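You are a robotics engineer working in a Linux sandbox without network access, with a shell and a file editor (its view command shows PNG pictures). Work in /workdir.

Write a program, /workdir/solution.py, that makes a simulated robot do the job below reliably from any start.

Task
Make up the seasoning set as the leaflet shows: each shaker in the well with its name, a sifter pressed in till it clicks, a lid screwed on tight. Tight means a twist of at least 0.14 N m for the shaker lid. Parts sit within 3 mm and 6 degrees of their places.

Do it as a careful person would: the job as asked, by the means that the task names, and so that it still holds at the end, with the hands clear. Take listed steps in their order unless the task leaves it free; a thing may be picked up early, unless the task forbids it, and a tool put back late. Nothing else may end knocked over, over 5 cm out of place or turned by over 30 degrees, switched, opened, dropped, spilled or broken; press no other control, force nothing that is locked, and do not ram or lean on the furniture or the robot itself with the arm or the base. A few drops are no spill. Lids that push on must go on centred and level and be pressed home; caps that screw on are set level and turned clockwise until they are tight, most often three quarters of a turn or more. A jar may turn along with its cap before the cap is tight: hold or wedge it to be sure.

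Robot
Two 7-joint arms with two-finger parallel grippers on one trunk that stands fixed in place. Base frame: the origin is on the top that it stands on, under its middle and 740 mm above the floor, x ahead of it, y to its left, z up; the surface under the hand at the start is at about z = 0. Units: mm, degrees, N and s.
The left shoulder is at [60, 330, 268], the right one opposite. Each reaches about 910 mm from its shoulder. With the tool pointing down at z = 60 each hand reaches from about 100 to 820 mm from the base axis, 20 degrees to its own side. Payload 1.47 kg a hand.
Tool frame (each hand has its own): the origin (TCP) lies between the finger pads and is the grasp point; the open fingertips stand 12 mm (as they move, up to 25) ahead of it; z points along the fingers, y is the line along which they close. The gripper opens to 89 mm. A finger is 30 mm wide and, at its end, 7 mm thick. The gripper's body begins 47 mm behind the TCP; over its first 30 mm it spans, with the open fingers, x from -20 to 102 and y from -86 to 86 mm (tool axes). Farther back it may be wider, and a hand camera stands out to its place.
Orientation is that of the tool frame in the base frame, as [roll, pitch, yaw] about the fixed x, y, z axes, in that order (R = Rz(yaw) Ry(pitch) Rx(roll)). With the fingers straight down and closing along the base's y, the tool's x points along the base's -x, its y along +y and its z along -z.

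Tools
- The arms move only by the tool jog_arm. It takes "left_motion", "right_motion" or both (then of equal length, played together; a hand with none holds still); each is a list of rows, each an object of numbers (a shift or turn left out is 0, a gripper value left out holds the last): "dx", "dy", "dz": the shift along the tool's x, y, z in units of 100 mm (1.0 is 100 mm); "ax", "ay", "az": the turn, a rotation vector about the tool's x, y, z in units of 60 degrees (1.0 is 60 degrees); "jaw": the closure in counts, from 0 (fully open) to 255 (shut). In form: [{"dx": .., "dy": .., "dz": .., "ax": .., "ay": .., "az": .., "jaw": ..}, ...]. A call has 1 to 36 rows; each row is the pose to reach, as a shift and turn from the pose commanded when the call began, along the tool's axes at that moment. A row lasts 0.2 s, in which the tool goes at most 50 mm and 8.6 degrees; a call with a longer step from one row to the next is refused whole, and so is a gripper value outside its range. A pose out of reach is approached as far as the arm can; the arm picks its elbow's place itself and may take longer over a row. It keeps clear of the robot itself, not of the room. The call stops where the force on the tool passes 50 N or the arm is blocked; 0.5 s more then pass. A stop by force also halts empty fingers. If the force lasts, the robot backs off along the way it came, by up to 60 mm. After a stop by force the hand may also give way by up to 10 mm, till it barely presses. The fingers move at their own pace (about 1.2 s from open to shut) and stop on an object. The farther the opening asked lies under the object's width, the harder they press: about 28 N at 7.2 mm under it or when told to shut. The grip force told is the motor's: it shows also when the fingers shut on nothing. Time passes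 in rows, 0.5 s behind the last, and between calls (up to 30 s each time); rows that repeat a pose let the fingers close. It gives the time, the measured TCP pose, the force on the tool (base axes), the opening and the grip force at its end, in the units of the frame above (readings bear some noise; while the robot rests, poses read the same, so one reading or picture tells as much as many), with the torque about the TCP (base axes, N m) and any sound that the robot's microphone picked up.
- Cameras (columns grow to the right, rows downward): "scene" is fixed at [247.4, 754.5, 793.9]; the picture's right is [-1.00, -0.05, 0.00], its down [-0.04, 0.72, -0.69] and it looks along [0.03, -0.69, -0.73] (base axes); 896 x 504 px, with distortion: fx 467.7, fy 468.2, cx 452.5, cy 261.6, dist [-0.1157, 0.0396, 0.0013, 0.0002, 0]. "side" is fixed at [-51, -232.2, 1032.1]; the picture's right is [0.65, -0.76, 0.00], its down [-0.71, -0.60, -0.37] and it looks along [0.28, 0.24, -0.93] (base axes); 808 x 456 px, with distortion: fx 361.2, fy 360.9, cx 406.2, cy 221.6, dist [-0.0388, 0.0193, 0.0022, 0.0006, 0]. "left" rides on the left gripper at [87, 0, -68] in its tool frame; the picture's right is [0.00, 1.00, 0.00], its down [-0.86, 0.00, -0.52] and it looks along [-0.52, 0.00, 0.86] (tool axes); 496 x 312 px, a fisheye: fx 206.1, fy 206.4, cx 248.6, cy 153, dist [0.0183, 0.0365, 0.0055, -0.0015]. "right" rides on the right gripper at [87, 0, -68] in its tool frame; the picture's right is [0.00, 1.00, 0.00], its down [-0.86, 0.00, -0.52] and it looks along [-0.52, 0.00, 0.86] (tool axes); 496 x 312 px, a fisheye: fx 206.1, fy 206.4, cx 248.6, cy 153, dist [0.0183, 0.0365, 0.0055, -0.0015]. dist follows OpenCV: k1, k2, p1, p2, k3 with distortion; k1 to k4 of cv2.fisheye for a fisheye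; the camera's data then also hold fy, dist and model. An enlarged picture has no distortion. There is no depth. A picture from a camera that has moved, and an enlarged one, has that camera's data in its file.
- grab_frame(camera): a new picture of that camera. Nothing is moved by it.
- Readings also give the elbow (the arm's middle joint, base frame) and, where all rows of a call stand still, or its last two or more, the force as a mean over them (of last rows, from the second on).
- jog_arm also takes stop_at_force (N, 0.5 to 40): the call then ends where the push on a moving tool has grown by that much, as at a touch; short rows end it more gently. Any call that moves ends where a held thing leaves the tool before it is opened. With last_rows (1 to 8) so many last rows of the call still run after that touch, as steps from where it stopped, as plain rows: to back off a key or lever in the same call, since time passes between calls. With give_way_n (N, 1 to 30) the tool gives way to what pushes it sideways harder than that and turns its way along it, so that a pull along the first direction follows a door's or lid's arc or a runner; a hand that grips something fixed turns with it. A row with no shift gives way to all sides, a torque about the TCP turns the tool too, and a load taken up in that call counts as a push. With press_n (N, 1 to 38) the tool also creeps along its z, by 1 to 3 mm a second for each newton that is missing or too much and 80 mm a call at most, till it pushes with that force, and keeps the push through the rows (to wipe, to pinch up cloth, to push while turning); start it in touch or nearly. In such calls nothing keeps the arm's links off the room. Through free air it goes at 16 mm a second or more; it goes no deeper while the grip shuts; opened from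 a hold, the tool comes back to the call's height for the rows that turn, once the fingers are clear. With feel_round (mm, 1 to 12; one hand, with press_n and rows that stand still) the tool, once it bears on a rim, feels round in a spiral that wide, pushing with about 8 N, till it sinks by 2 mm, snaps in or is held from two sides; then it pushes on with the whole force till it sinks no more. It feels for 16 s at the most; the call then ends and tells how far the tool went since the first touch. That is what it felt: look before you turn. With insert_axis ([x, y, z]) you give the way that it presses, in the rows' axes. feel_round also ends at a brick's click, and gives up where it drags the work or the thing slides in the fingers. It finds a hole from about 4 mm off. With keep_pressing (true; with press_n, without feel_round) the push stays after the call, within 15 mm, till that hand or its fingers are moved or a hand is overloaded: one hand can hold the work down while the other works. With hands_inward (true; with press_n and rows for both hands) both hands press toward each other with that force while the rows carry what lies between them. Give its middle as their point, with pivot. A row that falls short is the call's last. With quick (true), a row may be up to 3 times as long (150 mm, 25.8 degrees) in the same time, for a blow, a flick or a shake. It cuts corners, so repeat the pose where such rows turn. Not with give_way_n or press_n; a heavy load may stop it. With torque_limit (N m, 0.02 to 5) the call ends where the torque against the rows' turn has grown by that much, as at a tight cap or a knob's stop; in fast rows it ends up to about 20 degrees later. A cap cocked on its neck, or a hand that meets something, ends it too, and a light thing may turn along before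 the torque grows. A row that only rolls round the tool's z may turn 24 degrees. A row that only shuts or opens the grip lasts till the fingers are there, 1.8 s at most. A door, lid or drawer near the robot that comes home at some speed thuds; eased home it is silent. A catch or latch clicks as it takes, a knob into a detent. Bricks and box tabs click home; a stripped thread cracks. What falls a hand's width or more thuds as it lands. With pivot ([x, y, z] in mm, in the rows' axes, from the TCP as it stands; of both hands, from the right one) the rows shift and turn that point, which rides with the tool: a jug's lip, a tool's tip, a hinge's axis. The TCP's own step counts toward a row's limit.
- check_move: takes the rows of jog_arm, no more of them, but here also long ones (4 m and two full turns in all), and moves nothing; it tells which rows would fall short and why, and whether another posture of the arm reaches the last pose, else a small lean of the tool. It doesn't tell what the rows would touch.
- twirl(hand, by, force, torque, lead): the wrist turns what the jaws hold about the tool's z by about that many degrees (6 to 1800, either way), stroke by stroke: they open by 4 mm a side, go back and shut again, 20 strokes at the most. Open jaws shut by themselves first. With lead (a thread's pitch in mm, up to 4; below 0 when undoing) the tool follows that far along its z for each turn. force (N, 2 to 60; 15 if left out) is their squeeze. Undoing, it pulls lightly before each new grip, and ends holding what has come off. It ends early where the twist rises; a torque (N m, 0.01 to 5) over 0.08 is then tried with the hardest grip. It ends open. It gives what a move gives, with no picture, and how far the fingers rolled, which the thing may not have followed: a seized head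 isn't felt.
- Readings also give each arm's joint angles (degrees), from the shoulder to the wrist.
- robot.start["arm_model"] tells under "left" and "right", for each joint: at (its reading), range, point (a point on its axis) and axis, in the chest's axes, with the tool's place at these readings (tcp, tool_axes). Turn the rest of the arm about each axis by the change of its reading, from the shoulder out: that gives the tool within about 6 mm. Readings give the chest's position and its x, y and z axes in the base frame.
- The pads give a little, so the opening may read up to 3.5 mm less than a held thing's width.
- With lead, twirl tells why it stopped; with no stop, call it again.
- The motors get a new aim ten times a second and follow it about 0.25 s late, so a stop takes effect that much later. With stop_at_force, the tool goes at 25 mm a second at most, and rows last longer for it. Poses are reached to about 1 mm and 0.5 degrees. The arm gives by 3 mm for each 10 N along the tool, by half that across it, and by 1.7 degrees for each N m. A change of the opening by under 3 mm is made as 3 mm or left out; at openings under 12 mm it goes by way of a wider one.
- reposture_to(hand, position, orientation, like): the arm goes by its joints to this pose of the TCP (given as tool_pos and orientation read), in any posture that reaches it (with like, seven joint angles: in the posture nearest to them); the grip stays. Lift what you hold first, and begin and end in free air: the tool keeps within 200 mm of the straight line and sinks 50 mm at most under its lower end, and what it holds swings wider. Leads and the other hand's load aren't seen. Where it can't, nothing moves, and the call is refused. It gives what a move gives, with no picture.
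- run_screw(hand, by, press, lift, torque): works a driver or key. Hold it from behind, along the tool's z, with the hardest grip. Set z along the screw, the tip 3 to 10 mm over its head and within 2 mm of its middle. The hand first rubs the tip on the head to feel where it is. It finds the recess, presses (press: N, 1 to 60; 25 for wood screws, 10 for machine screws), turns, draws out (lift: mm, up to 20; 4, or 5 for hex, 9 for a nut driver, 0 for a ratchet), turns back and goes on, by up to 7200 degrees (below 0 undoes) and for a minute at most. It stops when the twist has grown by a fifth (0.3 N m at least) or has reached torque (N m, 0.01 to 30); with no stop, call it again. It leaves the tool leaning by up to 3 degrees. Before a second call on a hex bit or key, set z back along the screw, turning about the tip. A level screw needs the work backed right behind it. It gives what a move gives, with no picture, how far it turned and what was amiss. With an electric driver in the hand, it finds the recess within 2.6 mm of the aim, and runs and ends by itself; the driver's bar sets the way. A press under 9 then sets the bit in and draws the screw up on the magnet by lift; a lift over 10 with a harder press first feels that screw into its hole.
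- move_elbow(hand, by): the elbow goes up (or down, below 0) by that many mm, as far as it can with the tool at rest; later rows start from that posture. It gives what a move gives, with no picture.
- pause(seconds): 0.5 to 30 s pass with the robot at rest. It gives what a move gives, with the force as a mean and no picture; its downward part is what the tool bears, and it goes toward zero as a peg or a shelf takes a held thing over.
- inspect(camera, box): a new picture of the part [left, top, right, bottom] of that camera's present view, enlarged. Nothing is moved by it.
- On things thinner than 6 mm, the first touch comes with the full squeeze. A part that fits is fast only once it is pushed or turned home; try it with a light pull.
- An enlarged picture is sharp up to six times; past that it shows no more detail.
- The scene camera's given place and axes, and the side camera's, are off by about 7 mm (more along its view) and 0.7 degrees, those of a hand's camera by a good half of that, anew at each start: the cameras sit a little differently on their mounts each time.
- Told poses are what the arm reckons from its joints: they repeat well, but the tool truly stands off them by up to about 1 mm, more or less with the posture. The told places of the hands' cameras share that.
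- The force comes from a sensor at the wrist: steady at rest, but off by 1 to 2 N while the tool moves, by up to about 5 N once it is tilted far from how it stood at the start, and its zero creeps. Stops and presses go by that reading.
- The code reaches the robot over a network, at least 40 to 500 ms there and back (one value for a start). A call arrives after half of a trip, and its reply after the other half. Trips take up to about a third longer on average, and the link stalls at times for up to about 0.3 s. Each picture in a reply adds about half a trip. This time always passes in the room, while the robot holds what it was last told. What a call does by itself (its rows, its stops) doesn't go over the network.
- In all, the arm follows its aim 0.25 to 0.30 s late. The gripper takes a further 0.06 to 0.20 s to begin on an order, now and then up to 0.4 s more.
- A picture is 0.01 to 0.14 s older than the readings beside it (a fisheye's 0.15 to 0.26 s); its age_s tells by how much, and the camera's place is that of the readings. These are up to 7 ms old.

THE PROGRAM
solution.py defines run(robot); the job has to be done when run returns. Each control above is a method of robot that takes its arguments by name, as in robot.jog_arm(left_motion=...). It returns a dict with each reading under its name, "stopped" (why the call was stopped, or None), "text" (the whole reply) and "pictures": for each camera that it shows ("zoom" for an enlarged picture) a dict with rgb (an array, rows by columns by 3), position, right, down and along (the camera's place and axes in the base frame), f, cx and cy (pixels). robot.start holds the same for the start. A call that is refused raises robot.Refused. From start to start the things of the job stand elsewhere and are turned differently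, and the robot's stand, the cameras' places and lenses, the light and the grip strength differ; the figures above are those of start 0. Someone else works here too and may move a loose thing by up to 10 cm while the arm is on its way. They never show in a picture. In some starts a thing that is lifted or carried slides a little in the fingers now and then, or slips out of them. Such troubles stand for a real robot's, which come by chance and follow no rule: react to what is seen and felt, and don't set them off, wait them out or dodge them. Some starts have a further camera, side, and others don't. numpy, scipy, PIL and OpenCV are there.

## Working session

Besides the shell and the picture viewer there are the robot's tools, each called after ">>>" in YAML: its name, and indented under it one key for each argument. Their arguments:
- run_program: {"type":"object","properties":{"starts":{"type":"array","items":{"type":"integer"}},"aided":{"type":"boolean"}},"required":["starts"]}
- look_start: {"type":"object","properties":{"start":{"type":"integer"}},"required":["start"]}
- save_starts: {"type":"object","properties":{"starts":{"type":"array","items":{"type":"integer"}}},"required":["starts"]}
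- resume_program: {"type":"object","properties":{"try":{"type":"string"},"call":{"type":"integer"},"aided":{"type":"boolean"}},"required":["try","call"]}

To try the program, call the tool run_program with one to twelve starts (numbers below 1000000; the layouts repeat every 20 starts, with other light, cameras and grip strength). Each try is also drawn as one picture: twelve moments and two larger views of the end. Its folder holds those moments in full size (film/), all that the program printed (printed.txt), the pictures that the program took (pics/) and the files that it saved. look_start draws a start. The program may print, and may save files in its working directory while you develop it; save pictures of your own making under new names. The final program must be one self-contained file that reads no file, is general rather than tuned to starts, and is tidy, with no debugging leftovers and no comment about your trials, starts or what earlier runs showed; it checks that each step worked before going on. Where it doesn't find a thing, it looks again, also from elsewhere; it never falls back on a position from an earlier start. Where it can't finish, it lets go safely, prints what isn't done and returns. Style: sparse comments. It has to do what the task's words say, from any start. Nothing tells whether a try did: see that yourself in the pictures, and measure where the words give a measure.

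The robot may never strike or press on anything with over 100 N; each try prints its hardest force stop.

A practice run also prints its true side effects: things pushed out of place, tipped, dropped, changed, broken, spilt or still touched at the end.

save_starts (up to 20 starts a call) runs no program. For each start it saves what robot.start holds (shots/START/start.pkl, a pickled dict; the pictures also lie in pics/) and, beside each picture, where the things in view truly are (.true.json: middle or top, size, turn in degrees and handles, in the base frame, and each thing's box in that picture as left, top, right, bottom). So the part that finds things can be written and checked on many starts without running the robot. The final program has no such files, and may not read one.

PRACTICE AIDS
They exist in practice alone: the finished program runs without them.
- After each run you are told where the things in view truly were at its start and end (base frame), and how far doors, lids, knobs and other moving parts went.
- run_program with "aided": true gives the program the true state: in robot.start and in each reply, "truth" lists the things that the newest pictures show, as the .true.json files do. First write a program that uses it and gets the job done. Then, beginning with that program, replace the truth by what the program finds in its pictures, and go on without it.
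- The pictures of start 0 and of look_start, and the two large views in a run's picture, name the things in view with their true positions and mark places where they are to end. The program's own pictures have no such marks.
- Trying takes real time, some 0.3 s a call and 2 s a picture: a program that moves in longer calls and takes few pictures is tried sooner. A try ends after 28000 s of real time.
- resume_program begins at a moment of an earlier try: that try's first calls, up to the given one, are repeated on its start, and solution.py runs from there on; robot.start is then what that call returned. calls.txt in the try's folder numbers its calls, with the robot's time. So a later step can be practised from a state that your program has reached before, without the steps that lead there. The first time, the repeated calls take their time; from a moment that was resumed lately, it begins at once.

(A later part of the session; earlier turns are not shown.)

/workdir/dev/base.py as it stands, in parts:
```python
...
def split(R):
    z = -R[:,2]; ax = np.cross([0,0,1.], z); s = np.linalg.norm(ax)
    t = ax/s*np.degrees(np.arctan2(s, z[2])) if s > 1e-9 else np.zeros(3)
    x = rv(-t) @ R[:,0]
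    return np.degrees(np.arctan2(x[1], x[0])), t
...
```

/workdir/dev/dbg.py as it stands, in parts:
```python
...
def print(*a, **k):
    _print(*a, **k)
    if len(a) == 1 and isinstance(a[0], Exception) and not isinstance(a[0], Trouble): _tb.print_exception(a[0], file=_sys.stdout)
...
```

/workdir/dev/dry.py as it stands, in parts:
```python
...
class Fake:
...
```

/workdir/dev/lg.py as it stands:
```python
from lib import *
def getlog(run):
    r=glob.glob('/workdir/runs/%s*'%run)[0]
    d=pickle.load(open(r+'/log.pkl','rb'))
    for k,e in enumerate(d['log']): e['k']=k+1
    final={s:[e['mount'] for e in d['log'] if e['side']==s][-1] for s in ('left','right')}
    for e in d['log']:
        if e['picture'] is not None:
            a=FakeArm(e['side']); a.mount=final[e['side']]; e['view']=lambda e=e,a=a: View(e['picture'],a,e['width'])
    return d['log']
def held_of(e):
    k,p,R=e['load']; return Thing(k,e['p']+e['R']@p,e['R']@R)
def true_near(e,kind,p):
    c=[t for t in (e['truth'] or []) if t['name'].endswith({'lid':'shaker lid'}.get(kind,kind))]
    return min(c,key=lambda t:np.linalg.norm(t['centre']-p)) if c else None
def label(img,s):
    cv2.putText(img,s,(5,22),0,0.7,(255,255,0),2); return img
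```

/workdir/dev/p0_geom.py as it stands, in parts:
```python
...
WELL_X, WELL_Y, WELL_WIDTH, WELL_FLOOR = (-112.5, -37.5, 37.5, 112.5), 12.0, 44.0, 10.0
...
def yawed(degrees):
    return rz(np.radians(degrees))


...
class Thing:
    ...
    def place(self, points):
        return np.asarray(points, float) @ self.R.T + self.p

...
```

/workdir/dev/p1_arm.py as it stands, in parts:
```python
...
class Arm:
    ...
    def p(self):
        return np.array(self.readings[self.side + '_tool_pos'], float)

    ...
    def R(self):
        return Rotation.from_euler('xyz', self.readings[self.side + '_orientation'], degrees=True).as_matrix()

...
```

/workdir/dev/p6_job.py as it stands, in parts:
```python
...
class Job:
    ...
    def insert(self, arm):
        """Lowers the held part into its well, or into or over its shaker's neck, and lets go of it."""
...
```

```bash
cd /workdir/dev; cat p4_find.py; cat dbg.py; cat dry.py; cat t_19.py
```

```text
# ---------------------------------------------------------------- finding things

LIKELY = 0.45  # the score from which a part seen from afar is worth a look


def turns_of(*steps):
    """Turns for pairs of a tilt and the step between the directions to which a thing leans."""
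    return np.array([yawed(a) @ rv([0, tilt, 0]) for tilt, step in steps for a in np.arange(0, 360 if tilt else 90, step)])


def floor_under(places, supports):
    """The height of what lies under each place."""
    floor = np.zeros(places.shape[:-1])
    for thing in supports:
        inside = box_distance((places - thing.p[:2]) @ thing.R[:2, :2], thing.half[:2]) < -4
        floor = np.maximum(floor, inside * (thing.p[2] + thing.half[2]))
    return floor


def rest_heights(kind, places, turns, supports):
    """For each turn and place, how high a thing's middle is when it lies there."""
    outlines = Thing(kind, (0, 0, 0)).outline(step=18) @ turns.transpose(0, 2, 1)
    supports = [t for t in supports if t.distance(np.c_[places, np.full(len(places), t.p[2])]).min() < 40]
    return np.array([(floor_under(places[:, None] + points[:, :2], supports) - points[:, 2]).max(1) for points in outlines])


def peaks(borders, views, places, turns, heights, blur, count, apart):
    """The best poses, some way apart, out of all places and turns."""
    heights = np.broadcast_to(heights, (len(turns), len(places)))
    score = np.stack([agreement(borders, views, np.c_[places, z], np.tile(R, (len(places), 1, 1)), blur)
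                      for R, z in zip(turns, heights)], 1)
    best, found = score.max(1), []
    while len(found) < count and best.max() > -np.inf:
        k = best.argmax()
        turn = score[k].argmax()
        found.append((at_height(places[k], heights[turn, k]), turns[turn]))
        best[np.linalg.norm(places - places[k], axis=1) < apart] = -np.inf
    return found


def grid(low, high, step):
    return np.stack(np.meshgrid(*(np.arange(a, b + step / 2, step) for a, b in zip(low, high))), -1).reshape(-1, 2).astype(float)


def find_large(kind, views, low, high):
    """The block, a board or the leaflet, somewhere between two corners."""
    lean = rv([-LEAFLET_LEAN * (kind == 'leaflet'), 0, 0])
    yaws = np.arange(0, 90, 7.5) if 'board' in kind else np.arange(-135, -44, 5)
    turns, height = rz(np.radians(yaws)) @ lean, SIZE[kind][2] / 2 * lean[2, 2]
    borders = BORDERS[kind][::len(BORDERS[kind]) // 40]
    tries = [search(Thing(kind, p, R), views, (8, 8, 0, 0, 0, 3), (12, 8, 6, 4, 3), count=120)
             for p, R in peaks(borders, views, grid(low, high, 14), turns, height, 12, 3, 30)]
    return fit(max(tries, key=lambda t: t.score), views, (6, 6, 0, 0, 0, 3), (4, 3))


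def settle_shaker(shaker, views):
    shaker = search(shaker, views, (4, 4, 4, 9, 9, 9), (5, 4, 3.5, 3, 2.5), BORDERS['shaker'][::2], 150)
    shaker = search(shaker, views, (1.5, 1.5, 1.5, 4, 4, 4), (2.5, 2, 1.5, 1.5), count=120)
    shaker = fit(shaker, views, (2, 2, 2, 4, 4, 4))
    shaker.score += shaker.match
    return shaker


def liveliest(views, places, share):
    """The places around which the pictures look least like plain wood."""
    ball = 20 * unit(lattice((-1, -1, -1), (1, 1, 1), 1)) + np.c_[places, np.full(len(places), 40)][:, None]
    spread = np.array([sample(view.tinted, view.project(ball), 2 * view.scale(ball.mean((0, 1))))[..., 1].std(1) for view in views])
    mean = np.nansum(spread, 0) / (np.isfinite(spread).sum(0) + 0.3)
    return places[mean >= np.quantile(mean, 1 - share)]


def distinct(things, least, apart):
    kept = []
    for thing in sorted(things, key=lambda t: -t.score):
        if thing.score > least and all(np.linalg.norm(thing.p - other.p) > apart for other in kept):
            kept.append(thing)
    return kept


def find_shakers(views, places, count, supports):
    turns = turns_of((0, 18), (25, 60), (50, 40), (72, 30), (90, 20), (180, 30))
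    broad = BORDERS['shaker'][BORDERS['shaker']['room'] > 2][::2]
    places = liveliest(views, places, min(500 / len(places), 1))
    starts = peaks(broad, views, places, turns, rest_heights('shaker', places, turns, supports), 5, count, 16)
    return distinct([settle_shaker(Thing('shaker', p, R), views) for p, R in starts], LIKELY, 40)


def lettering(view, thing, middle, right, up, width, height):
    """The dark print in a field on a thing, cut to its extent; None where the field is not in sight."""
    u, v = np.meshgrid(np.linspace(-0.5, 0.5, 160), np.linspace(0.5, -0.5, 48))
    points = thing.place(middle + u[..., None] * width * np.array(right) + v[..., None] * height * np.array(up))
    if not view.sees(points).all():
        return None
    light = sample(view.tinted, view.project(points), 0.7)[..., 0]
    return cut(cv2.morphologyEx(light, cv2.MORPH_BLACKHAT, np.ones((23, 13))))


def cut(ink):
    ink = np.clip(ink / (np.percentile(ink, 95) + 1e-6), 0, 1)
    rows = np.flatnonzero(np.percentile(ink, 85, 1) > 0.45)
    if len(rows) < 5:
        return np.zeros(64 * 12)
    ink = ink[rows[0]:rows[-1] + 1].astype(np.float32)
    columns = np.flatnonzero(ink.max(0) > 0.35)
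    ink = cv2.resize(ink[:, columns[0]:columns[-1] + 1], (64, 12), interpolation=cv2.INTER_AREA)
    ink = cv2.GaussianBlur(ink, (0, 0), 0.9).ravel()
    return unit(ink - ink.mean())


def written(word):
    letters = [cv2.putText(np.zeros((90, 70), np.uint8), letter, (10, 70), cv2.FONT_HERSHEY_SIMPLEX, 2, 255, 8)
               for letter in word.upper()]
    return cut(np.hstack([np.pad(letter[:, letter.any(0)], ((0, 0), (3, 3))) for letter in letters]))


WORDS = np.array([written(word) for word in SPICES])


def read_label(shaker, views):
    """How like each spice's name the labels in sight are."""
    total, weight = np.zeros(len(SPICES)), 1e-6
    for view, turn in itertools.product(views, rz(np.arange(4) * np.pi / 2)):
        side = shaker.moved(shaker.p, shaker.R @ turn)
        shown = unit(view.position - side.place([21, 0, 4])) @ side.R[:, 0]
        inks = [lettering(view, side, (21.2, y, 4.15 + z), (0, 1, 0), UP, 30.5, 9.5)
                for y in (0, -1, 1) for z in (0, -1, 1, -2, 2) if shown > 0.25]
        readings = [WORDS @ ink for ink in inks if ink is not None]
        if readings:
            total, weight = total + shown ** 2 * max(readings, key=max), weight + shown ** 2
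    return total / weight


def read_wells(block, views):
    """The number of the well for each spice."""
    inks = [[lettering(view, block, (x, -30, 15), (1, 0, 0), (0, 1, 0), 66, 22) for view in views] for x in WELL_X]
    likeness = [sum((WORDS @ ink for ink in well if ink is not None), np.zeros(len(SPICES))) for well in inks]
    return {SPICES[spice]: int(well) for well, spice in zip(*linear_sum_assignment(likeness, maximize=True))}


DISC = circle(0, 0, 0, 18.5, GREY, 7, 20)


CAP_TURNS = {'sifter': [turns_of((0, 90), (25, 45), (55, 30)), turns_of((125, 30), (155, 45), (180, 360))],
             'lid': [turns_of((0, 90), (25, 45), (50, 30)), turns_of((90, 15)), turns_of((130, 30), (155, 45), (180, 360))]}


def spun(sifter, views):
    """A sifter, turned so that its holes lie on those in the pictures."""
    R = sifter.R @ rz(np.radians(np.arange(0, 60, 3.0)))
    return sifter.moved(sifter.p, R[agreement(BORDERS['sifter'], views, np.tile(sifter.p, (len(R), 1)), R, 1.8).argmax()])


def settle_cap(cap, views):
    broad = BORDERS[cap.kind][BORDERS[cap.kind]['room'] >= 2]
    cap = search(cap, views, (2, 2, 3, 8, 8, 8), (3, 2.5, 2, 1.5, 1.2), broad, 150)
    cap = search(spun(cap, views) if cap.kind == 'sifter' else cap, views, (1, 1, 1, 3, 3, 3), (1.8, 1.2, 0.8), count=120)
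    cap = fit(cap, views, (3, 3, 3, 8, 8, 8), (1.5, 1))
    cap.score = 2 * cap.score / len(views) + cap.match
    return cap


def right_way_up(lid, views):
    """A lid's two ends have the same outline, but its top is smooth and its inside fluted."""
    shown = [unit(view.position - lid.p) @ lid.R[:, 2] * view.inside(view.project(lid.p)) for view in views]
    view, shown = max(zip(views, shown), key=lambda pair: abs(pair[1]))
    rings = np.multiply.outer((11, 13, 15, 16.5), rz(np.arange(90) * np.pi / 45)[:, :, 0]) + np.sign(shown) * lid.half[2] * UP
    light = sample(view.tinted, view.project(lid.place(rings)), 0.5 * view.scale(lid.p))[..., 0]
    smooth = np.abs(light - (np.roll(light, 2, 1) + np.roll(light, -2, 1)) / 2).mean() < 0.02
    if abs(shown) < 0.3 or smooth == (shown > 0):
        return lid
    other = lid.moved(lid.p, lid.R @ FLIP)
    other.score = lid.score
    return fit(other, views, (3, 3, 3, 8, 8, 8), (1.5, 1))


def find_cap(views, places, supports, solids, *guesses):
    """The likeliest lid or sifter at one of some places, whichever way up it lies."""
    found = [settle_cap(Thing(guess.kind, guess.p, guess.R), views) for guess in guesses]
    for kind, families in CAP_TURNS.items():
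        broad = BORDERS[kind][BORDERS[kind]['room'] >= 2]
        for turns in families:
            starts = peaks(broad, views, places, turns, rest_heights(kind, places, turns, supports), 2.5, 2, 6)
            found += [settle_cap(Thing(kind, p, R), views) for p, R in starts]
    for cap in found:
        cap.score -= max(abs(gap(cap.outline(step=10), supports + solids + [TABLE])) - 4, 0) / 15
    return max(found, key=lambda cap: cap.score)


def find_caps(views, places, count, supports, solids):
    heights, found = floor_under(places, supports) + np.array([[11], [21]]), []
    for top, _ in peaks(DISC, views, places, [np.eye(3)] * 2, heights, 6, count, 25):
        top = search(Thing('lid', top), views, (3, 3, 4, 0, 0, 0), (6, 4, 3), DISC, 100).p
        showing = [view for view in views if view.sees(top + DISC['at'], supports + solids).mean() > 0.6]
        found += [find_cap(showing, grid(top[:2] - 9, top[:2] + 9, 3), supports, solids)] if showing else []
    return distinct(found, LIKELY, 25)


def laid_flat(thing, views):
    """A thing that nearly stands on one of its ends is made to."""
    if (7 if thing.kind == 'lid' else 4) < thing.tilt < 173:
        return thing
    flat = thing.moved(thing.p, yawed(thing.yaw) @ (FLIP if thing.tilt > 90 else np.eye(3)))
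    for floor in (0, BOARD_TOP, SIZE['block'][2]):
        if abs(thing.p[2] - thing.half[2] - floor) < 5:
            flat.p[2] = floor + thing.half[2]
    return fit(flat, views, (2, 2, 0.3, 0, 0, 2), (1.5, 1))


def see_level(thing, view, reach):
    """Fits a thing whose height and tilt are known."""
    borders, holes = CLOSE_BORDERS[thing.kind], thing.kind == 'sifter'
    places = thing.p[:2] + grid((-reach, -reach), (reach, reach), 0.8 if holes else 0.4)
    turns = thing.R @ rz(np.radians(np.arange(0, 60 if holes else 1, 6)))
    starts = peaks(SIFTER_HOLES if holes else borders, [view], places, turns, thing.p[2], 1.2 if holes else 0.5, 4, 1.5)
    return max((fit(thing.moved(*start), [view], (2, 2, 0, 0, 0, 4 * holes), (1, 0.6, 0.5, 0.4), borders=borders) for start in starts),
               key=lambda t: t.match)


def see_held(held, view, axes):
    """Where a thing sits between the fingers, in which it may have slid or swung; axes are the tool's."""
    borders, spread = CLOSE_BORDERS[held.kind], np.array([3, 1.2, 3, 0.3, 6, 0])
    spin = np.array([0, 0, 0, 0, 0, 3 if held.kind == 'sifter' else 0.3])
    starts = [see_level(held, view, 5)] if held.kind in ROUND else []
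    for shift in (0, 4.5, -4.5):
        near = search(held.moved(held.p + shift * axes[:, 0]), [view], spread, (3, 3, 2.5, 2, 1.5), borders[borders['room'] >= 2], 250, axes)
        near = spun(near, [view]) if held.kind == 'sifter' else near
        near = search(near, [view], spread / 3 + spin, (1.8, 1.5, 1, 0.7, 0.5), borders, 200, axes)
        far = near.place([0, 0, near.half[2]]) - near.half[0] * axes[:, 0]
        for turn in rv(np.outer(np.linspace(-6, 6, 9 if held.kind == 'lid' else 3), axes[:, 1])):
            starts.append(near.moved(far + turn @ (near.p - far), turn @ near.R))
    return max((fit(start, [view], 2 * spread + spin + 0.3, (1, 0.6, 0.5, 0.4), borders=borders, axes=axes) for start in starts),
               key=lambda t: t.match)


# ======== debugging (not part of the program)
import pickle as _pickle, time as _time, traceback as _tb, sys as _sys
np.set_printoptions(precision=1, suppress=True, linewidth=200)
_LOG = []; _T0 = _time.time(); _J = []
_NAMES = {'lid': 'shaker lid'}
def _truth(job, thing):
    th = next((e['truth'] for e in _LOG[::-1] if e['truth']), [])
    c = [t for t in th if t['name'].endswith(_NAMES.get(thing.kind, thing.kind))]
    if not c: return ''
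    t = min(c, key=lambda t: np.linalg.norm(t['centre'] - thing.p))
    return ' | truth %s d=%s tilt %s yaw %s' % (t['name'], thing.p - t['centre'], t['tilt'], t['yaw'])
def _say(t): return '%s %s tilt %.1f yaw %.1f s%.2f m%.2f' % (t.name, t.p, t.tilt, t.yaw, t.score, t.match)
_call = Arm.call
def _logged(self, control, **a):
    where = [f.name for f in _tb.extract_stack()[:-1]]
    where = '/'.join(w for w in where[where.index('_main') + 2:] if w not in ('make_up', 'advance', 'first_reached', '<lambda>', 'reach', 'jog', 'line', 'wrapped', '_adv', '_adv1', '_call2', '_fl', 'attempt', '<genexpr>', '_logged', '<listcomp>'))
    load = None if self.load is None else (self.load.kind, self.load.p.copy(), self.load.R.copy())
    try:
        r = _call(self, control, **a)
    except Trouble as e:
        print('   !!', where, control, str(e.args[0])[:300]); raise
    finally:
        _LOG.append(dict(where=where, control=control, side=self.side, p=self.p, R=self.R, width=self.width, q=self.joints, load=load, mount=self.mount.copy(),
                         t=self.readings['time'], force=self.readings[self.side + '_wrist_force'], stopped=self.readings['stopped'], truth=self.readings.get('truth'), text=self.readings['text'],
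                         args=a, picture=self.readings['pictures'].get('zoom') if control == 'inspect' else None))
    extra = [l for l in r['text'].split('\n') if re.match('heard|fingers rolled|strokes|.*leant|.*hardest', l) and 'so far' not in l]
    if (r['stopped'] and 'as much as was asked' not in r['stopped']) or extra: print('   #%d' % len(_LOG), where, control, self.p, 'w', self.width, (r['stopped'] or '')[:150], extra)
    return r
Arm.call = _logged
def _wrap(name, after):
    f = getattr(Job, name)
    def wrapped(self, *a, **k):
        t = _time.process_time(); r = f(self, *a, **k)
        print('#%d t%.0f cpu%.1f %s:' % (len(_LOG), self.left.readings['time'], _time.process_time() - t, name), after(self, r, *a)); return r
    setattr(Job, name, wrapped)
def _loadsay(arm): return 'load %s lean %s' % (arm.load.p, lean_of(FLIP @ arm.load.R[:, 2])[:2])
_wrap('survey', lambda j, r: '%s %s %s\n  ' % (j.wells, j.left.mount, j.right.mount) + '\n  '.join(_say(t) for t in [j.block] + j.unseen[:1] + j.boards + j.loose) + '\n  doubts ' + '; '.join(_say(t) for t in j.doubts))
_wrap('examine', lambda j, r, arm, part: j.active.side + ' ' + _say(r) + _truth(j, r))
_wrap('take', lambda j, r, part, g: '%s p %s head %.0f slant %.0f w %.1f seen m%.2f %s' % (g.arm.side, g.arm.p, heading_and_lean(g.arm.R)[0], slant(g.arm.R), g.arm.width, part.match, _loadsay(g.arm)))
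_wrap('put_down', lambda j, r, arm: _say(j.loose[-1]) + ' slant %.0f' % slant(arm.R))
_wrap('seek', lambda j, r, kind: '%s swept %s\n  ' % (kind, j.swept) + '\n  '.join(_say(t) + _truth(j, t) for t in j.doubts))
_wrap('done', lambda j, r, spice, kind: '%s %s' % (spice, kind))
_wrap('gauge_load', lambda j, r, arm: _loadsay(arm) + _truth(j, arm.held))
_wrap('gauge_seat', lambda j, r, arm, spice, kind: '%s %s head %.0f' % (spice, r.p, heading_and_lean(arm.R)[0]))
_feel = Arm.feel
def _fl(self, p, force, step=2.0):
    r = _feel(self, p, force, step)
    if force == 3.5: print('   felt down to', self.held.p, 'short of goal', self.p - p, 'F', self.readings[self.side + '_wrist_force'], _truth(_J[0], self.held))
    return r
Arm.feel = _fl
_init = Job.__init__
def _ini(self, robot): _J.append(self); _init(self, robot)
Job.__init__ = _ini
_STATES = []
def _plain(t): return None if t is None else (t.kind, t.p.copy(), t.R.copy(), 2 * t.half, t.name)
_advance = Job.advance
def _adv(self, kind):
    _STATES.append(dict(k=len(_LOG), kind=kind, block=_plain(self.block), wells=self.wells, stacks={s: list(v) for s, v in self.stacks.items()}, failures=list(self.failures),
                        setbacks=self.setbacks, **{n: [_plain(t) for t in getattr(self, n)] for n in ('loose', 'boards', 'unseen')},
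                        readings={k: v for k, v in self.left.readings.items() if k.startswith(('left', 'right'))}, loads=[_plain(a.load) for a in self.arms], mounts=[a.mount.copy() for a in self.arms]))
    if _time.time() - _T0 > _LIMIT: raise SystemError('real time limit')
    return _advance(self, kind)
_LIMIT = 1500
_print = print
def print(*a, **k):
    _print(*a, **k)
    if len(a) == 1 and isinstance(a[0], Exception) and not isinstance(a[0], Trouble): _tb.print_exception(a[0], file=_sys.stdout)
Job.advance = _adv
_release = Arm.release
def _rel(self):
    print('   release at', self.held.p, 'F', self.readings[self.side + '_wrist_force']); _release(self)
_main = run
_main.__code__ = _main.__code__.replace(co_name='_main')
def run(robot):
    try: _main(robot)
    except Exception: _tb.print_exc(file=_sys.stdout)
    finally:
        _pickle.dump(dict(log=_LOG, states=_STATES, start=dict(robot.start)), open('log.pkl', 'wb'))
        print('calls', len(_LOG), 'pictures', sum(e['picture'] is not None for e in _LOG), 'real', round(_time.time() - _T0), 'cpu', round(_time.process_time()))
# planning-only dry run with an ideal robot and true poses: dry.py [-r] starts
import pickle,json,glob,sys,time,io,contextlib,collections,os
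os.environ['OMP_NUM_THREADS']='1'; os.environ['OPENBLAS_NUM_THREADS']='1'
for f in sorted(glob.glob('/workdir/dev/p[0-9]_*.py')): exec(compile(open(f).read(), f, 'exec'))
np.set_printoptions(precision=0, suppress=True, linewidth=170)
class Fake:
    class Refused(Exception): pass
    def __init__(s,n):
        s.start=pickle.load(open(f'/workdir/shots/{n%20}/start.pkl','rb')); th={}
        for f in glob.glob(f'/workdir/shots/{n%20}/pics/*.true.json'):
            for t in json.load(open(f))['things']: th[(t['name'],tuple(t['centre']))]=t
        s.truth=list(th.values()); s.r=dict(s.start,stopped=None,text='heard: snap\nfingers rolled: 500 rose to the torque'); s.hops=0; s.target=0; s.bad=[]
    def reposture_to(s,hand,position,orientation,like):
        s.hops+=1; s.r[hand+'_tool_pos']=position; s.r[hand+'_orientation']=orientation; s.r[hand+'_joint angles']=like; return dict(s.r)
    def jog_arm(s,**a):
        side='left' if 'left_motion' in a else 'right'; row=a[side+'_motion'][-1]; arm=getattr(s.job,side)
        if 'jaw' in row: s.r[side+'_gripper_width']=max(89*(1-row['jaw']/255),s.target); s.target=0
        g=lambda *k: np.array([row.get(x,0) for x in k])
        p=arm.p+arm.R@g('dx','dy','dz')*100; R=arm.R@rv(60*g('ax','ay','az'))
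        q,_=arm.chain.postures(p,R); d=np.abs(q-arm.joints).max(1) if len(q) else np.array([999])
        if d.min()>35: s.bad.append((side,p.round(),round(d.min())))
        else: s.r[side+'_joint angles']=q[d.argmin()].tolist()
        s.r[side+'_tool_pos']=p.tolist(); s.r[side+'_orientation']=Rotation.from_matrix(R).as_euler('xyz',degrees=True).tolist()
        return dict(s.r)
    def pause(s,**a): return dict(s.r)
    def twirl(s,hand,**a): s.r[hand+'_gripper_width']=62; return dict(s.r)
Arm.zoom=lambda s,box: None
def search(t,*a,**k): return t
def fit(t,*a,**k): t.match=1; return t
class Dry(Job):
    def __init__(s,robot,rng): super().__init__(robot); s.robot=robot; robot.job=s; s.rng=rng; s.notes=[]
    def survey(s):
        T=s.robot.truth; one=lambda n:[t for t in T if t['name']==n]
        s.sweep(s.left); b=one('seasoning block')[0]; s.block=Thing('block',b['centre'],yawed(b['yaw'])); s.wells={x:k for k,x in enumerate(SPICES)}
        global calibrate
        def calibrate(arm,views,block): block.match=1; return block
        s.study_block(s.left); s.sweep(s.right); s.study_block(s.right)
        l=(one('seasoning set leaflet') or [dict(centre=s.block.p+(255,50,0),yaw=-90)])[0]; by=yawed(l['yaw']); l=Thing('leaflet',at_height(l['centre']-by@(0,27,0),132.3),by@rv([-27,0,0]))
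        s.unseen=[l,Thing('wall', l.p + by @ (0, 200, 0), by, (2000, 200, 2000))]
        s.boards=[Thing(k,t['centre'],yawed(t['yaw'])) for k in ('shaker board','lid board') for t in one(k)]
        for t in T:
            kind=t['name'].split()[-1]
            if kind not in KINDS: continue
            p=np.array(t['centre'],float); R=yawed(t['yaw'])
            if t['tilt']>80 and kind=='shaker': R=R@rv([0,t['tilt'],0])
            elif t['tilt']>3:
                b=min(s.boards,key=lambda b:b.distance(p)); lo=(p-b.p)@b.R; k=np.abs(lo[:2]).argmax(); R=rv(t['tilt']*np.cross(UP,b.R[:,k]*np.sign(lo[k])))@R
            s.loose.append(Thing(kind,p,R,name=t['name'].split()[0] if kind=='shaker' else kind))
        if s.rng is not None:
            for t in list(s.loose):
                if s.rng.random()<0.4: s.scatter(t)
    def scatter(s,t):
        tilt=s.rng.choice({'shaker':[0,90,90],'sifter':[0,180],'lid':[0,90,180]}[t.kind]); R=yawed(s.rng.uniform(0,360))@rv([0,tilt,0])
        goal=s.block.p
        for _ in range(200):
            xy=(t.p+s.rng.uniform(0,1)*(goal-t.p))[:2]+s.rng.uniform(-90,90,2); n=t.moved(at_height(xy,0),R); o=n.outline(step=7)
            fl=floor_under(o[:,:2],s.boards+[s.block]); n.p[2]=fl.max()-o[:,2].min()
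            if np.ptp(fl)==0 and fl.max()<20 and gap(n.outline(),s.obstacles(s.left,t))>4: t.p,t.R=n.p,n.R; t.scattered=True; return
    def examine(s,arm,part):
        s.look_round(arm or s.best_placed(part,215),part,215,20); s.cur=part; return part
    def take(s,part,grasp): s.robot.target=grasp.width; super().take(part,grasp)
    def gauge_load(s,arm): pass
    def gauge_seat(s,arm,spice,kind): return s.seat(spice,kind)
    def put_down(s,arm):
        super().put_down(arm); s.notes.append('%s %s@%s t%.0f'%(arm.side[0],s.cur.name,s.cur.p[:2],s.cur.tilt)+'>%s t%.0f'%(s.loose[-1].p[:2],s.loose[-1].tilt))
    def seek(s,kind): raise Trouble('SEEK')
    def attempt(s,step,*a):
        r=super().attempt(step,*a)
        if not r and hasattr(s,'cur'): print('    at',s.cur.name,s.cur.p,'tilt %.0f'%s.cur.tilt)
        return r
if __name__=='__main__':
  for n in [int(a) for a in sys.argv[1:] if a[0]!='-']:
    f=Fake(n); t=time.process_time(); j=Dry(f,np.random.default_rng(n) if '-r' in sys.argv else None); out=io.StringIO()
    with contextlib.redirect_stdout(out): j.make_up(); j.finish()
    print(n,'hops',f.hops,'cpu %.0f'%(time.process_time()-t),'parts',len(j.loose),'left', '| regrasps',len(j.notes),'; '.join(j.notes[:8]) if '-q' not in sys.argv else '','BAD' if f.bad else '',f.bad[:3] or '')
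    for l,c in list(collections.Counter(out.getvalue().splitlines()).items())[:14]: print('     ',c,'x',l)
    sys.stdout.flush()
import sys; sys.argv=sys.argv[:1]
exec(open('dry.py').read().split("if __name__")[0])
for n in (19,1):
  f=Fake(n); j=Dry(f,None); j.survey()
  print([(t['name'],t['centre'],t['yaw']) for t in f.truth if t['name'] in('seasoning block','seasoning set leaflet')], j.unseen[0].p, [t.kind for t in j.boards])
  for t in j.loose: print('  ',t.name,t.p,round(t.tilt))
  for spice in SPICES:
    for kind in KINDS:
      _,load,width=loads(kind)[0]
      print(spice,kind,j.seat(spice,kind).p,[[float(round(c,1)) for c,_ in itertools.islice(approaches(a,load,width,j.seat(spice,kind),j.obstacles(a),j.disfavour),3)] for a in j.arms])
```

```bash
cd /workdir/dev; cp -r /workdir/dev /tmp/devcopy 2>/dev/null; mkdir -p /workdir/bak_2345; cp p*.py dbg.py dry.py x_stress.py /workdir/bak_2345/; rm -rf /tmp/devcopy
cat > t_lay.py <<'E'
import sys; sys.argv=sys.argv[:1]
exec(open('dry.py').read().split("if __name__")[0])
for n in range(20):
  f=Fake(n); T=f.truth; one=lambda n:[t for t in T if t['name']==n]
  b=one('seasoning block')[0]; B=Thing('block',b['centre'],yawed(b['yaw']))
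  w=B.place([[WELL_X[0],WELL_Y,0],[WELL_X[3],WELL_Y,0]])[:,:2]
  g=lambda n:[(np.array(t['centre'][:2]).round().tolist(),round(t['yaw'])) for t in one(n)]
  print(n,'block',B.p[:2],round(b['yaw']),'wells',w[0],w[1],'leaf',g('seasoning set leaflet'),'sb',g('shaker board'),'lb',g('lid board'))
E
python3 t_lay.py; grep -h -A12 "fingers rolled" /workdir/runs/021_start200/printed.txt | head -5; python3 - <<'E'
import sys; sys.path.insert(0,'/workdir/dev')
exec(open('/workdir/dev/lg.py').read())
L=getlog('021_start200')
L=L['log'] if isinstance(L,dict) else L
for k,e in enumerate(L):
    if e['control']=='twirl': print(L[k-1]['q'], e['q']); t=e['text']
print(t)
E
```

```text
0 block [307.  78.] -95 wells [329. 189.] [309. -35.] leaf [([562.0, 199.0], -90)] sb [([310.0, 374.0], -87)] lb [([325.0, -215.0], -90)]
1 block [261. 155.] -97 wells [287. 265.] [259.  42.] leaf [([527.0, 160.0], -90)] sb [] lb [([275.0, -165.0], -90)]
2 block [309.  91.] -92 wells [325. 203.] [317. -22.] leaf [([581.0, 173.0], -79)] sb [([303.0, 376.0], -82)] lb [([325.0, -215.0], -90)]
3 block [300. 103.] -84 wells [300. 216.] [324.  -8.] leaf [([568.0, 84.0], -87)] sb [] lb [([326.0, -215.0], -90)]
4 block [316. 106.] -99 wells [345. 215.] [310.  -7.] leaf [([574.0, 157.0], -101)] sb [([319.0, 390.0], -84)] lb [([325.0, -215.0], -90)]
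5 block [323. 192.] -92 wells [339. 304.] [331.  79.] leaf [([567.0, 260.0], -86)] sb [([319.0, 486.0], -92)] lb [([325.0, -115.0], -90)]
6 block [272. 144.] -88 wells [280. 257.] [288.  32.] leaf [([523.0, 128.0], -88)] sb [([270.0, 430.0], -90)] lb [([275.0, -165.0], -90)]
7 block [270. 127.] -86 wells [274. 240.] [290.  16.] leaf [([522.0, 256.0], -92)] sb [] lb [([275.0, -165.0], -90)]
8 block [219. 202.] -87 wells [225. 315.] [237.  90.] leaf [([480.0, 274.0], -84)] sb [([220.0, 489.0], -98)] lb [([225.0, -115.0], -90)]
9 block [264. 136.] -91 wells [278. 248.] [274.  23.] leaf [([510.0, 203.0], -85)] sb [] lb [([275.0, -165.0], -90)]
10 block [299. 193.] -85 wells [301. 306.] [321.  82.] leaf [([571.0, 238.0], -83)] sb [([320.0, 480.0], -90)] lb [([325.0, -115.0], -90)]
11 block [299.  97.] -91 wells [313. 209.] [309. -16.] leaf [([567.0, 153.0], -89)] sb [([320.0, 380.0], -90)] lb [([325.0, -215.0], -90)]
12 block [319.  53.] -88 wells [327. 166.] [335. -59.] leaf [([582.0, 44.0], -95)] sb [([320.0, 330.0], -90)] lb [([325.0, -265.0], -90)]
13 block [259. 155.] -93 wells [277. 267.] [265.  42.] leaf [([513.0, 228.0], -83)] sb [] lb [([275.0, -165.0], -90)]
14 block [312. 105.] -84 wells [312. 218.] [336.  -6.] leaf [([564.0, 96.0], -89)] sb [] lb [([325.0, -215.0], -90)]
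15 block [305.  90.] -90 wells [317. 202.] [317. -22.] leaf [([582.0, 120.0], -91)] sb [] lb [([325.0, -215.0], -90)]
16 block [314. 195.] -88 wells [322. 308.] [330.  83.] leaf [([574.0, 272.0], -90)] sb [([320.0, 480.0], -90)] lb [([325.0, -115.0], -90)]
17 block [255. 190.] -90 wells [267. 302.] [267.  78.] leaf [([511.0, 276.0], -89)] sb [([258.0, 479.0], -83)] lb [([275.0, -115.0], -90)]
18 block [305.  90.] -90 wells [317. 202.] [317. -22.] leaf [([575.0, 171.0], -78)] sb [] lb [([325.0, -215.0], -90)]
19 block [202. 204.] -101 wells [235. 312.] [192.  91.] leaf [([482.0, 212.0], -89)] sb [([220.0, 480.0], -90)] lb [([225.0, -115.0], -90)]
   #712 insert/screw_lid twirl [328.8 188.3  99.1] w 62.2 the twist at the wrist rose to the torque asked for ['fingers rolled: 550.0', 'strokes: 5']
#712 t1016 cpu0.0 done: garlic lid
#721 t1028 cpu1.4 examine: right lid [ 423.3 -140.9   19.9] tilt 0.0 yaw 13.6 s0.00 m0.82 | truth shaker lid d=[-0.7  1.1 -0.1] tilt 0 yaw -61.0
#728 t1040 cpu0.0 take: right p [ 422.5 -140.7   38.8] head 14 slant 0 w 40.3 seen m0.92 load [ 0.4  0.  18.8] lean [0. 0.]
#733 t1048 cpu0.7 gauge_load: load [ 1.6  1.1 19.3] lean [-0.2  0.3] | truth shaker lid d=[-0.6  1.4  0.3] tilt 0 yaw 99.0
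[  59.9   29.3    3.1   98.2   -2.2   52.5 -110.6] [64.4 29.9 -2.2 98.2  1.7 52.2 41.5]
[  53.9   17.8    5.7  115.7   -2.3   46.8 -113.7] [ 69.3  18.7 -10.7 115.6   5.1  46.6  19. ]
[  26.9    7.5   28.5  131.1   -5.5   42.4 -115.8] [ 32.6   7.8  23.  131.6  -5.1  41.3  16.1]
[ 27.5  -4.5  22.6 144.1   2.2  40.5  38.5] [ 26.7  -4.   23.5 144.8   1.4  38.8   1.6]
time: 1312.1
left_tool_pos: [330.5, 558.9, 299.8]
left_orientation: [-179.9, 0.0, 30.1]
left_wrist_force: [-1.7, 0.2, 0.3]
left_mean force: [-1.74, 0.26, 0.52]
left_wrist_torque: [-0.01, -0.24, 0.01]
left_gripper_width: 54.4
left_gripper_force: 0.1
left_joint angles: [-26.6, -24.8, -11.1, 128.6, -4.9, 75.8, -5.5]
left_elbow: [-13.0, 304.8, 556.1]
right_tool_pos: [308.3, -35.9, 98.8]
right_orientation: [179.3, 0.0, 47.4]
right_wrist_force: [-0.5, 0.5, 0.5]
right_mean force: [-0.57, 0.45, 0.41]
right_wrist_torque: [-0.02, -0.05, 0.03]
right_gripper_width: 60.7
right_gripper_force: 0.0
right_joint angles: [26.7, -4.0, 23.5, 144.8, 1.4, 38.8, 1.6]
right_elbow: [74.9, -299.1, 564.1]
chest position: [0.0, 0.1, 268.0]
chest axes: [[1.0, 0.0, 0.0], [0.0, 1.0, 0.0], [0.0, 0.0, 1.0]]
fingers rolled: 549.0
strokes: 6
stopped: the twist at the wrist rose to the torque asked for
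```

```bash
cd /workdir/dev; cat lg.py; ls /workdir/runs; python3 - <<'E'
import sys,os,re,numpy as np
np.set_printoptions(precision=0,suppress=True,linewidth=200)
exec(open('/workdir/dev/lg.py').read())
for r in sorted(os.listdir('/workdir/runs')):
    if int(r[:3])<17: continue
    try: L=getlog(r)
    except Exception as e: continue
    L=L['log'] if isinstance(L,dict) else L
    for k,e in enumerate(L):
        if e.get('control')=='twirl':
            t=e['text']; h=lambda R: np.degrees(np.arctan2(R[1,0],R[0,0]))
            print(r,e['side'],e['p'][:2],'q7 %5.0f -> %5.0f'%(L[k-1]['q'][6],e['q'][6]),'head %5.0f -> %5.0f  d %5.0f'%(h(L[k-1]['R']),h(e['R']),(h(e['R'])-h(L[k-1]['R'])+240)%360-240),re.findall('rolled: (.*)',t),re.findall('strokes: (.*)',t),'dt %.0f'%(e['t']-L[k-1]['t']))
E
```

```text
from lib import *
def getlog(run):
    r=glob.glob('/workdir/runs/%s*'%run)[0]
    d=pickle.load(open(r+'/log.pkl','rb'))
    for k,e in enumerate(d['log']): e['k']=k+1
    final={s:[e['mount'] for e in d['log'] if e['side']==s][-1] for s in ('left','right')}
    for e in d['log']:
        if e['picture'] is not None:
            a=FakeArm(e['side']); a.mount=final[e['side']]; e['view']=lambda e=e,a=a: View(e['picture'],a,e['width'])
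    return d['log']
def held_of(e):
    k,p,R=e['load']; return Thing(k,e['p']+e['R']@p,e['R']@R)
def true_near(e,kind,p):
    c=[t for t in (e['truth'] or []) if t['name'].endswith({'lid':'shaker lid'}.get(kind,kind))]
    return min(c,key=lambda t:np.linalg.norm(t['centre']-p)) if c else None
def label(img,s):
    cv2.putText(img,s,(5,22),0,0.7,(255,255,0),2); return img
002_start12
003_start2
004_start0
005_start3
006_start18
007_start0
007_start13
008_start101
008_start102
008_start103
008_start104
008_start105
008_start106
008_start107
008_start108
008_start109
008_start110
008_start111
008_start112
009_start114
009_start115
009_start116
009_start117
009_start118
009_start119
010_start108
011_start108
012_start3
013_start0
013_start13
013_start3
014_start3
015_start3
016_start3
017_start0
017_start13
017_start14
017_start3
018_start16
018_start2
018_start8
018_start9
019_start1
019_start5
020_start201
020_start205
020_start212
020_start213
021_start200
021_start202
021_start203
021_start204
021_start206
021_start207
021_start208
021_start209
017_start0 right [330.2 188.3] q7  -111 ->    28 head   175 ->    34  d  -141 ['533.0'] ['5'] dt 41
017_start0 right [322.8 113.2] q7  -114 ->    22 head   175 ->    34  d  -141 ['543.0'] ['5'] dt 41
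017_start0 right [316.3  38.9] q7  -119 ->    24 head   175 ->    33  d  -141 ['535.0'] ['5'] dt 42
017_start0 right [309.5 -35.7] q7  -125 ->    11 head   175 ->    37  d  -137 ['545.0'] ['5'] dt 41
017_start13 left [277.4 266.5] q7   153 ->    35 head   162 ->    26  d  -136 ['548.0'] ['5'] dt 41
017_start13 right [273.1 192. ] q7  -106 ->    27 head   177 ->    41  d  -136 ['532.0'] ['5'] dt 41
017_start3 right [299.9 215.2] q7  -116 ->    23 head  -174 ->    45  d  -141 ['532.0'] ['5'] dt 40
017_start3 right [307.7 141.2] q7  -117 ->    15 head  -174 ->    49  d  -136 ['548.0'] ['5'] dt 41
017_start3 right [315.3  66.7] q7  -128 ->    10 head  -174 ->    50  d  -136 ['554.0'] ['5'] dt 40
017_start3 right [322.5  -8.3] q7  -134 ->     8 head  -174 ->    43  d  -142 ['528.0'] ['5'] dt 41
020_start201 left [286.6 264.9] q7   148 ->    24 head   158 ->    15  d  -143 ['560.0'] ['5'] dt 41
020_start201 right [277.3 189.7] q7  -103 ->    32 head   173 ->    37  d  -136 ['529.0'] ['5'] dt 40
020_start201 right [268.3 115.5] q7  -105 ->    30 head   173 ->    39  d  -134 ['535.0'] ['5'] dt 41
020_start201 right [258.9  41.6] q7  -107 ->    38 head   173 ->    28  d  -145 ['544.0'] ['5'] dt 41
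020_start205 right [331.1  79.2] q7  -117 ->    21 head   178 ->    38  d  -140 ['550.0'] ['5'] dt 41
020_start205 right [336.8 229.4] q7  -112 ->    24 head   178 ->    40  d  -138 ['538.0'] ['5'] dt 41
020_start205 left [334.1 154.9] q7    30 ->   -97 head    -2 ->  -140  d  -138 ['545.0'] ['5'] dt 41
020_start205 left [339.7 304.1] q7     2 ->  -120 head    -2 ->  -145  d  -143 ['525.0'] ['5'] dt 41
020_start212 right [325.9 165. ] q7  -119 ->    26 head  -178 ->    36  d  -146 ['548.0'] ['5'] dt 41
020_start212 right [329.3  90.5] q7  -122 ->    22 head  -178 ->    38  d  -144 ['554.0'] ['5'] dt 41
020_start212 right [332.8  16.1] q7  -130 ->    10 head  -178 ->    44  d  -139 ['544.0'] ['5'] dt 41
020_start212 right [335.  -59.4] q7  -138 ->     2 head  -178 ->    41  d  -141 ['529.0'] ['5'] dt 41
020_start213 right [278.2 266.8] q7  -137 ->     2 head  -154 ->    68  d  -138 ['548.0'] ['5'] dt 41
020_start213 left [272.9 192.1] q7    47 ->   -83 head    12 ->  -128  d  -140 ['541.0'] ['5'] dt 41
020_start213 left [268.5 116.8] q7    44 ->   -98 head    -3 ->  -153  d  -150 ['557.0'] ['5'] dt 41
020_start213 right [264.5  42.6] q7  -111 ->    29 head   177 ->    35  d  -141 ['550.0'] ['5'] dt 40
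021_start200 right [328.8 188.3] q7  -111 ->    42 head   174 ->    20  d  -155 ['550.0'] ['5'] dt 42
021_start200 right [323.6 113.9] q7  -114 ->    19 head   175 ->    37  d  -138 ['548.0'] ['5'] dt 41
021_start200 right [315.4  39.3] q7  -116 ->    16 head   175 ->    43  d  -132 ['528.0'] ['5'] dt 41
021_start200 right [308.3 -35.9] q7    38 ->     2 head    10 ->    47  d    38 ['549.0'] ['6'] dt 51
021_start202 right [326.7 203.2] q7  -114 ->    21 head   178 ->    42  d  -136 ['539.0'] ['5'] dt 41
021_start202 right [323.4 128.3] q7  -114 ->    23 head   178 ->    35  d  -142 ['556.0'] ['5'] dt 42
021_start202 right [321.2  52.8] q7  -118 ->    23 head   178 ->    35  d  -142 ['551.0'] ['5'] dt 41
021_start202 right [317.2 -21.6] q7  -129 ->    12 head   178 ->    39  d  -139 ['544.0'] ['5'] dt 41
021_start204 left [344.8 215.9] q7    13 ->  -119 head    -8 ->  -152  d  -143 ['526.0'] ['5'] dt 40
021_start204 right [333.3 141.2] q7  -108 ->    27 head   171 ->    33  d  -138 ['538.0'] ['5'] dt 41
021_start204 right [322.2  67. ] q7  -111 ->    25 head   171 ->    35  d  -136 ['528.0'] ['5'] dt 40
021_start204 right [310.1  -7.2] q7  -119 ->    24 head   171 ->    29  d  -142 ['546.0'] ['5'] dt 42
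021_start206 left [279.9 257.8] q7    37 ->   -90 head    17 ->  -123  d  -140 ['536.0'] ['5'] dt 41
021_start206 left [283.6 183.1] q7    36 ->  -107 head     2 ->  -154  d  -156 ['567.0'] ['5'] dt 42
021_start206 left [286.5 107.9] q7    47 ->   -99 head     2 ->  -154  d  -156 ['552.0'] ['5'] dt 43
021_start206 right [288.8  31.9] q7  -123 ->    22 head  -178 ->    38  d  -143 ['538.0'] ['5'] dt 42
021_start207 left [274.1 239.9] q7    46 ->   -81 head    19 ->  -118  d  -137 ['540.0'] ['5'] dt 40
021_start207 right [279.3 165.7] q7  -115 ->    22 head  -176 ->    43  d  -141 ['549.0'] ['5'] dt 41
021_start207 right [285.   90.1] q7  -121 ->    23 head  -176 ->    41  d  -143 ['538.0'] ['5'] dt 40
021_start207 right [290.2  16.1] q7  -127 ->    10 head  -176 ->    47  d  -137 ['544.0'] ['5'] dt 41
021_start209 left [278.5 249.2] q7    35 ->   -86 head    14 ->  -120  d  -134 ['523.0'] ['5'] dt 41
021_start209 right [276.4 172. ] q7  -115 ->    30 head   179 ->    35  d  -144 ['531.0'] ['5'] dt 41
021_start209 left [275.9  98.6] q7    49 ->   -80 head    -1 ->  -137  d  -136 ['538.0'] ['5'] dt 42
021_start209 right [273.1  22.6] q7  -120 ->    16 head   179 ->    43  d  -136 ['533.0'] ['5'] dt 41
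```

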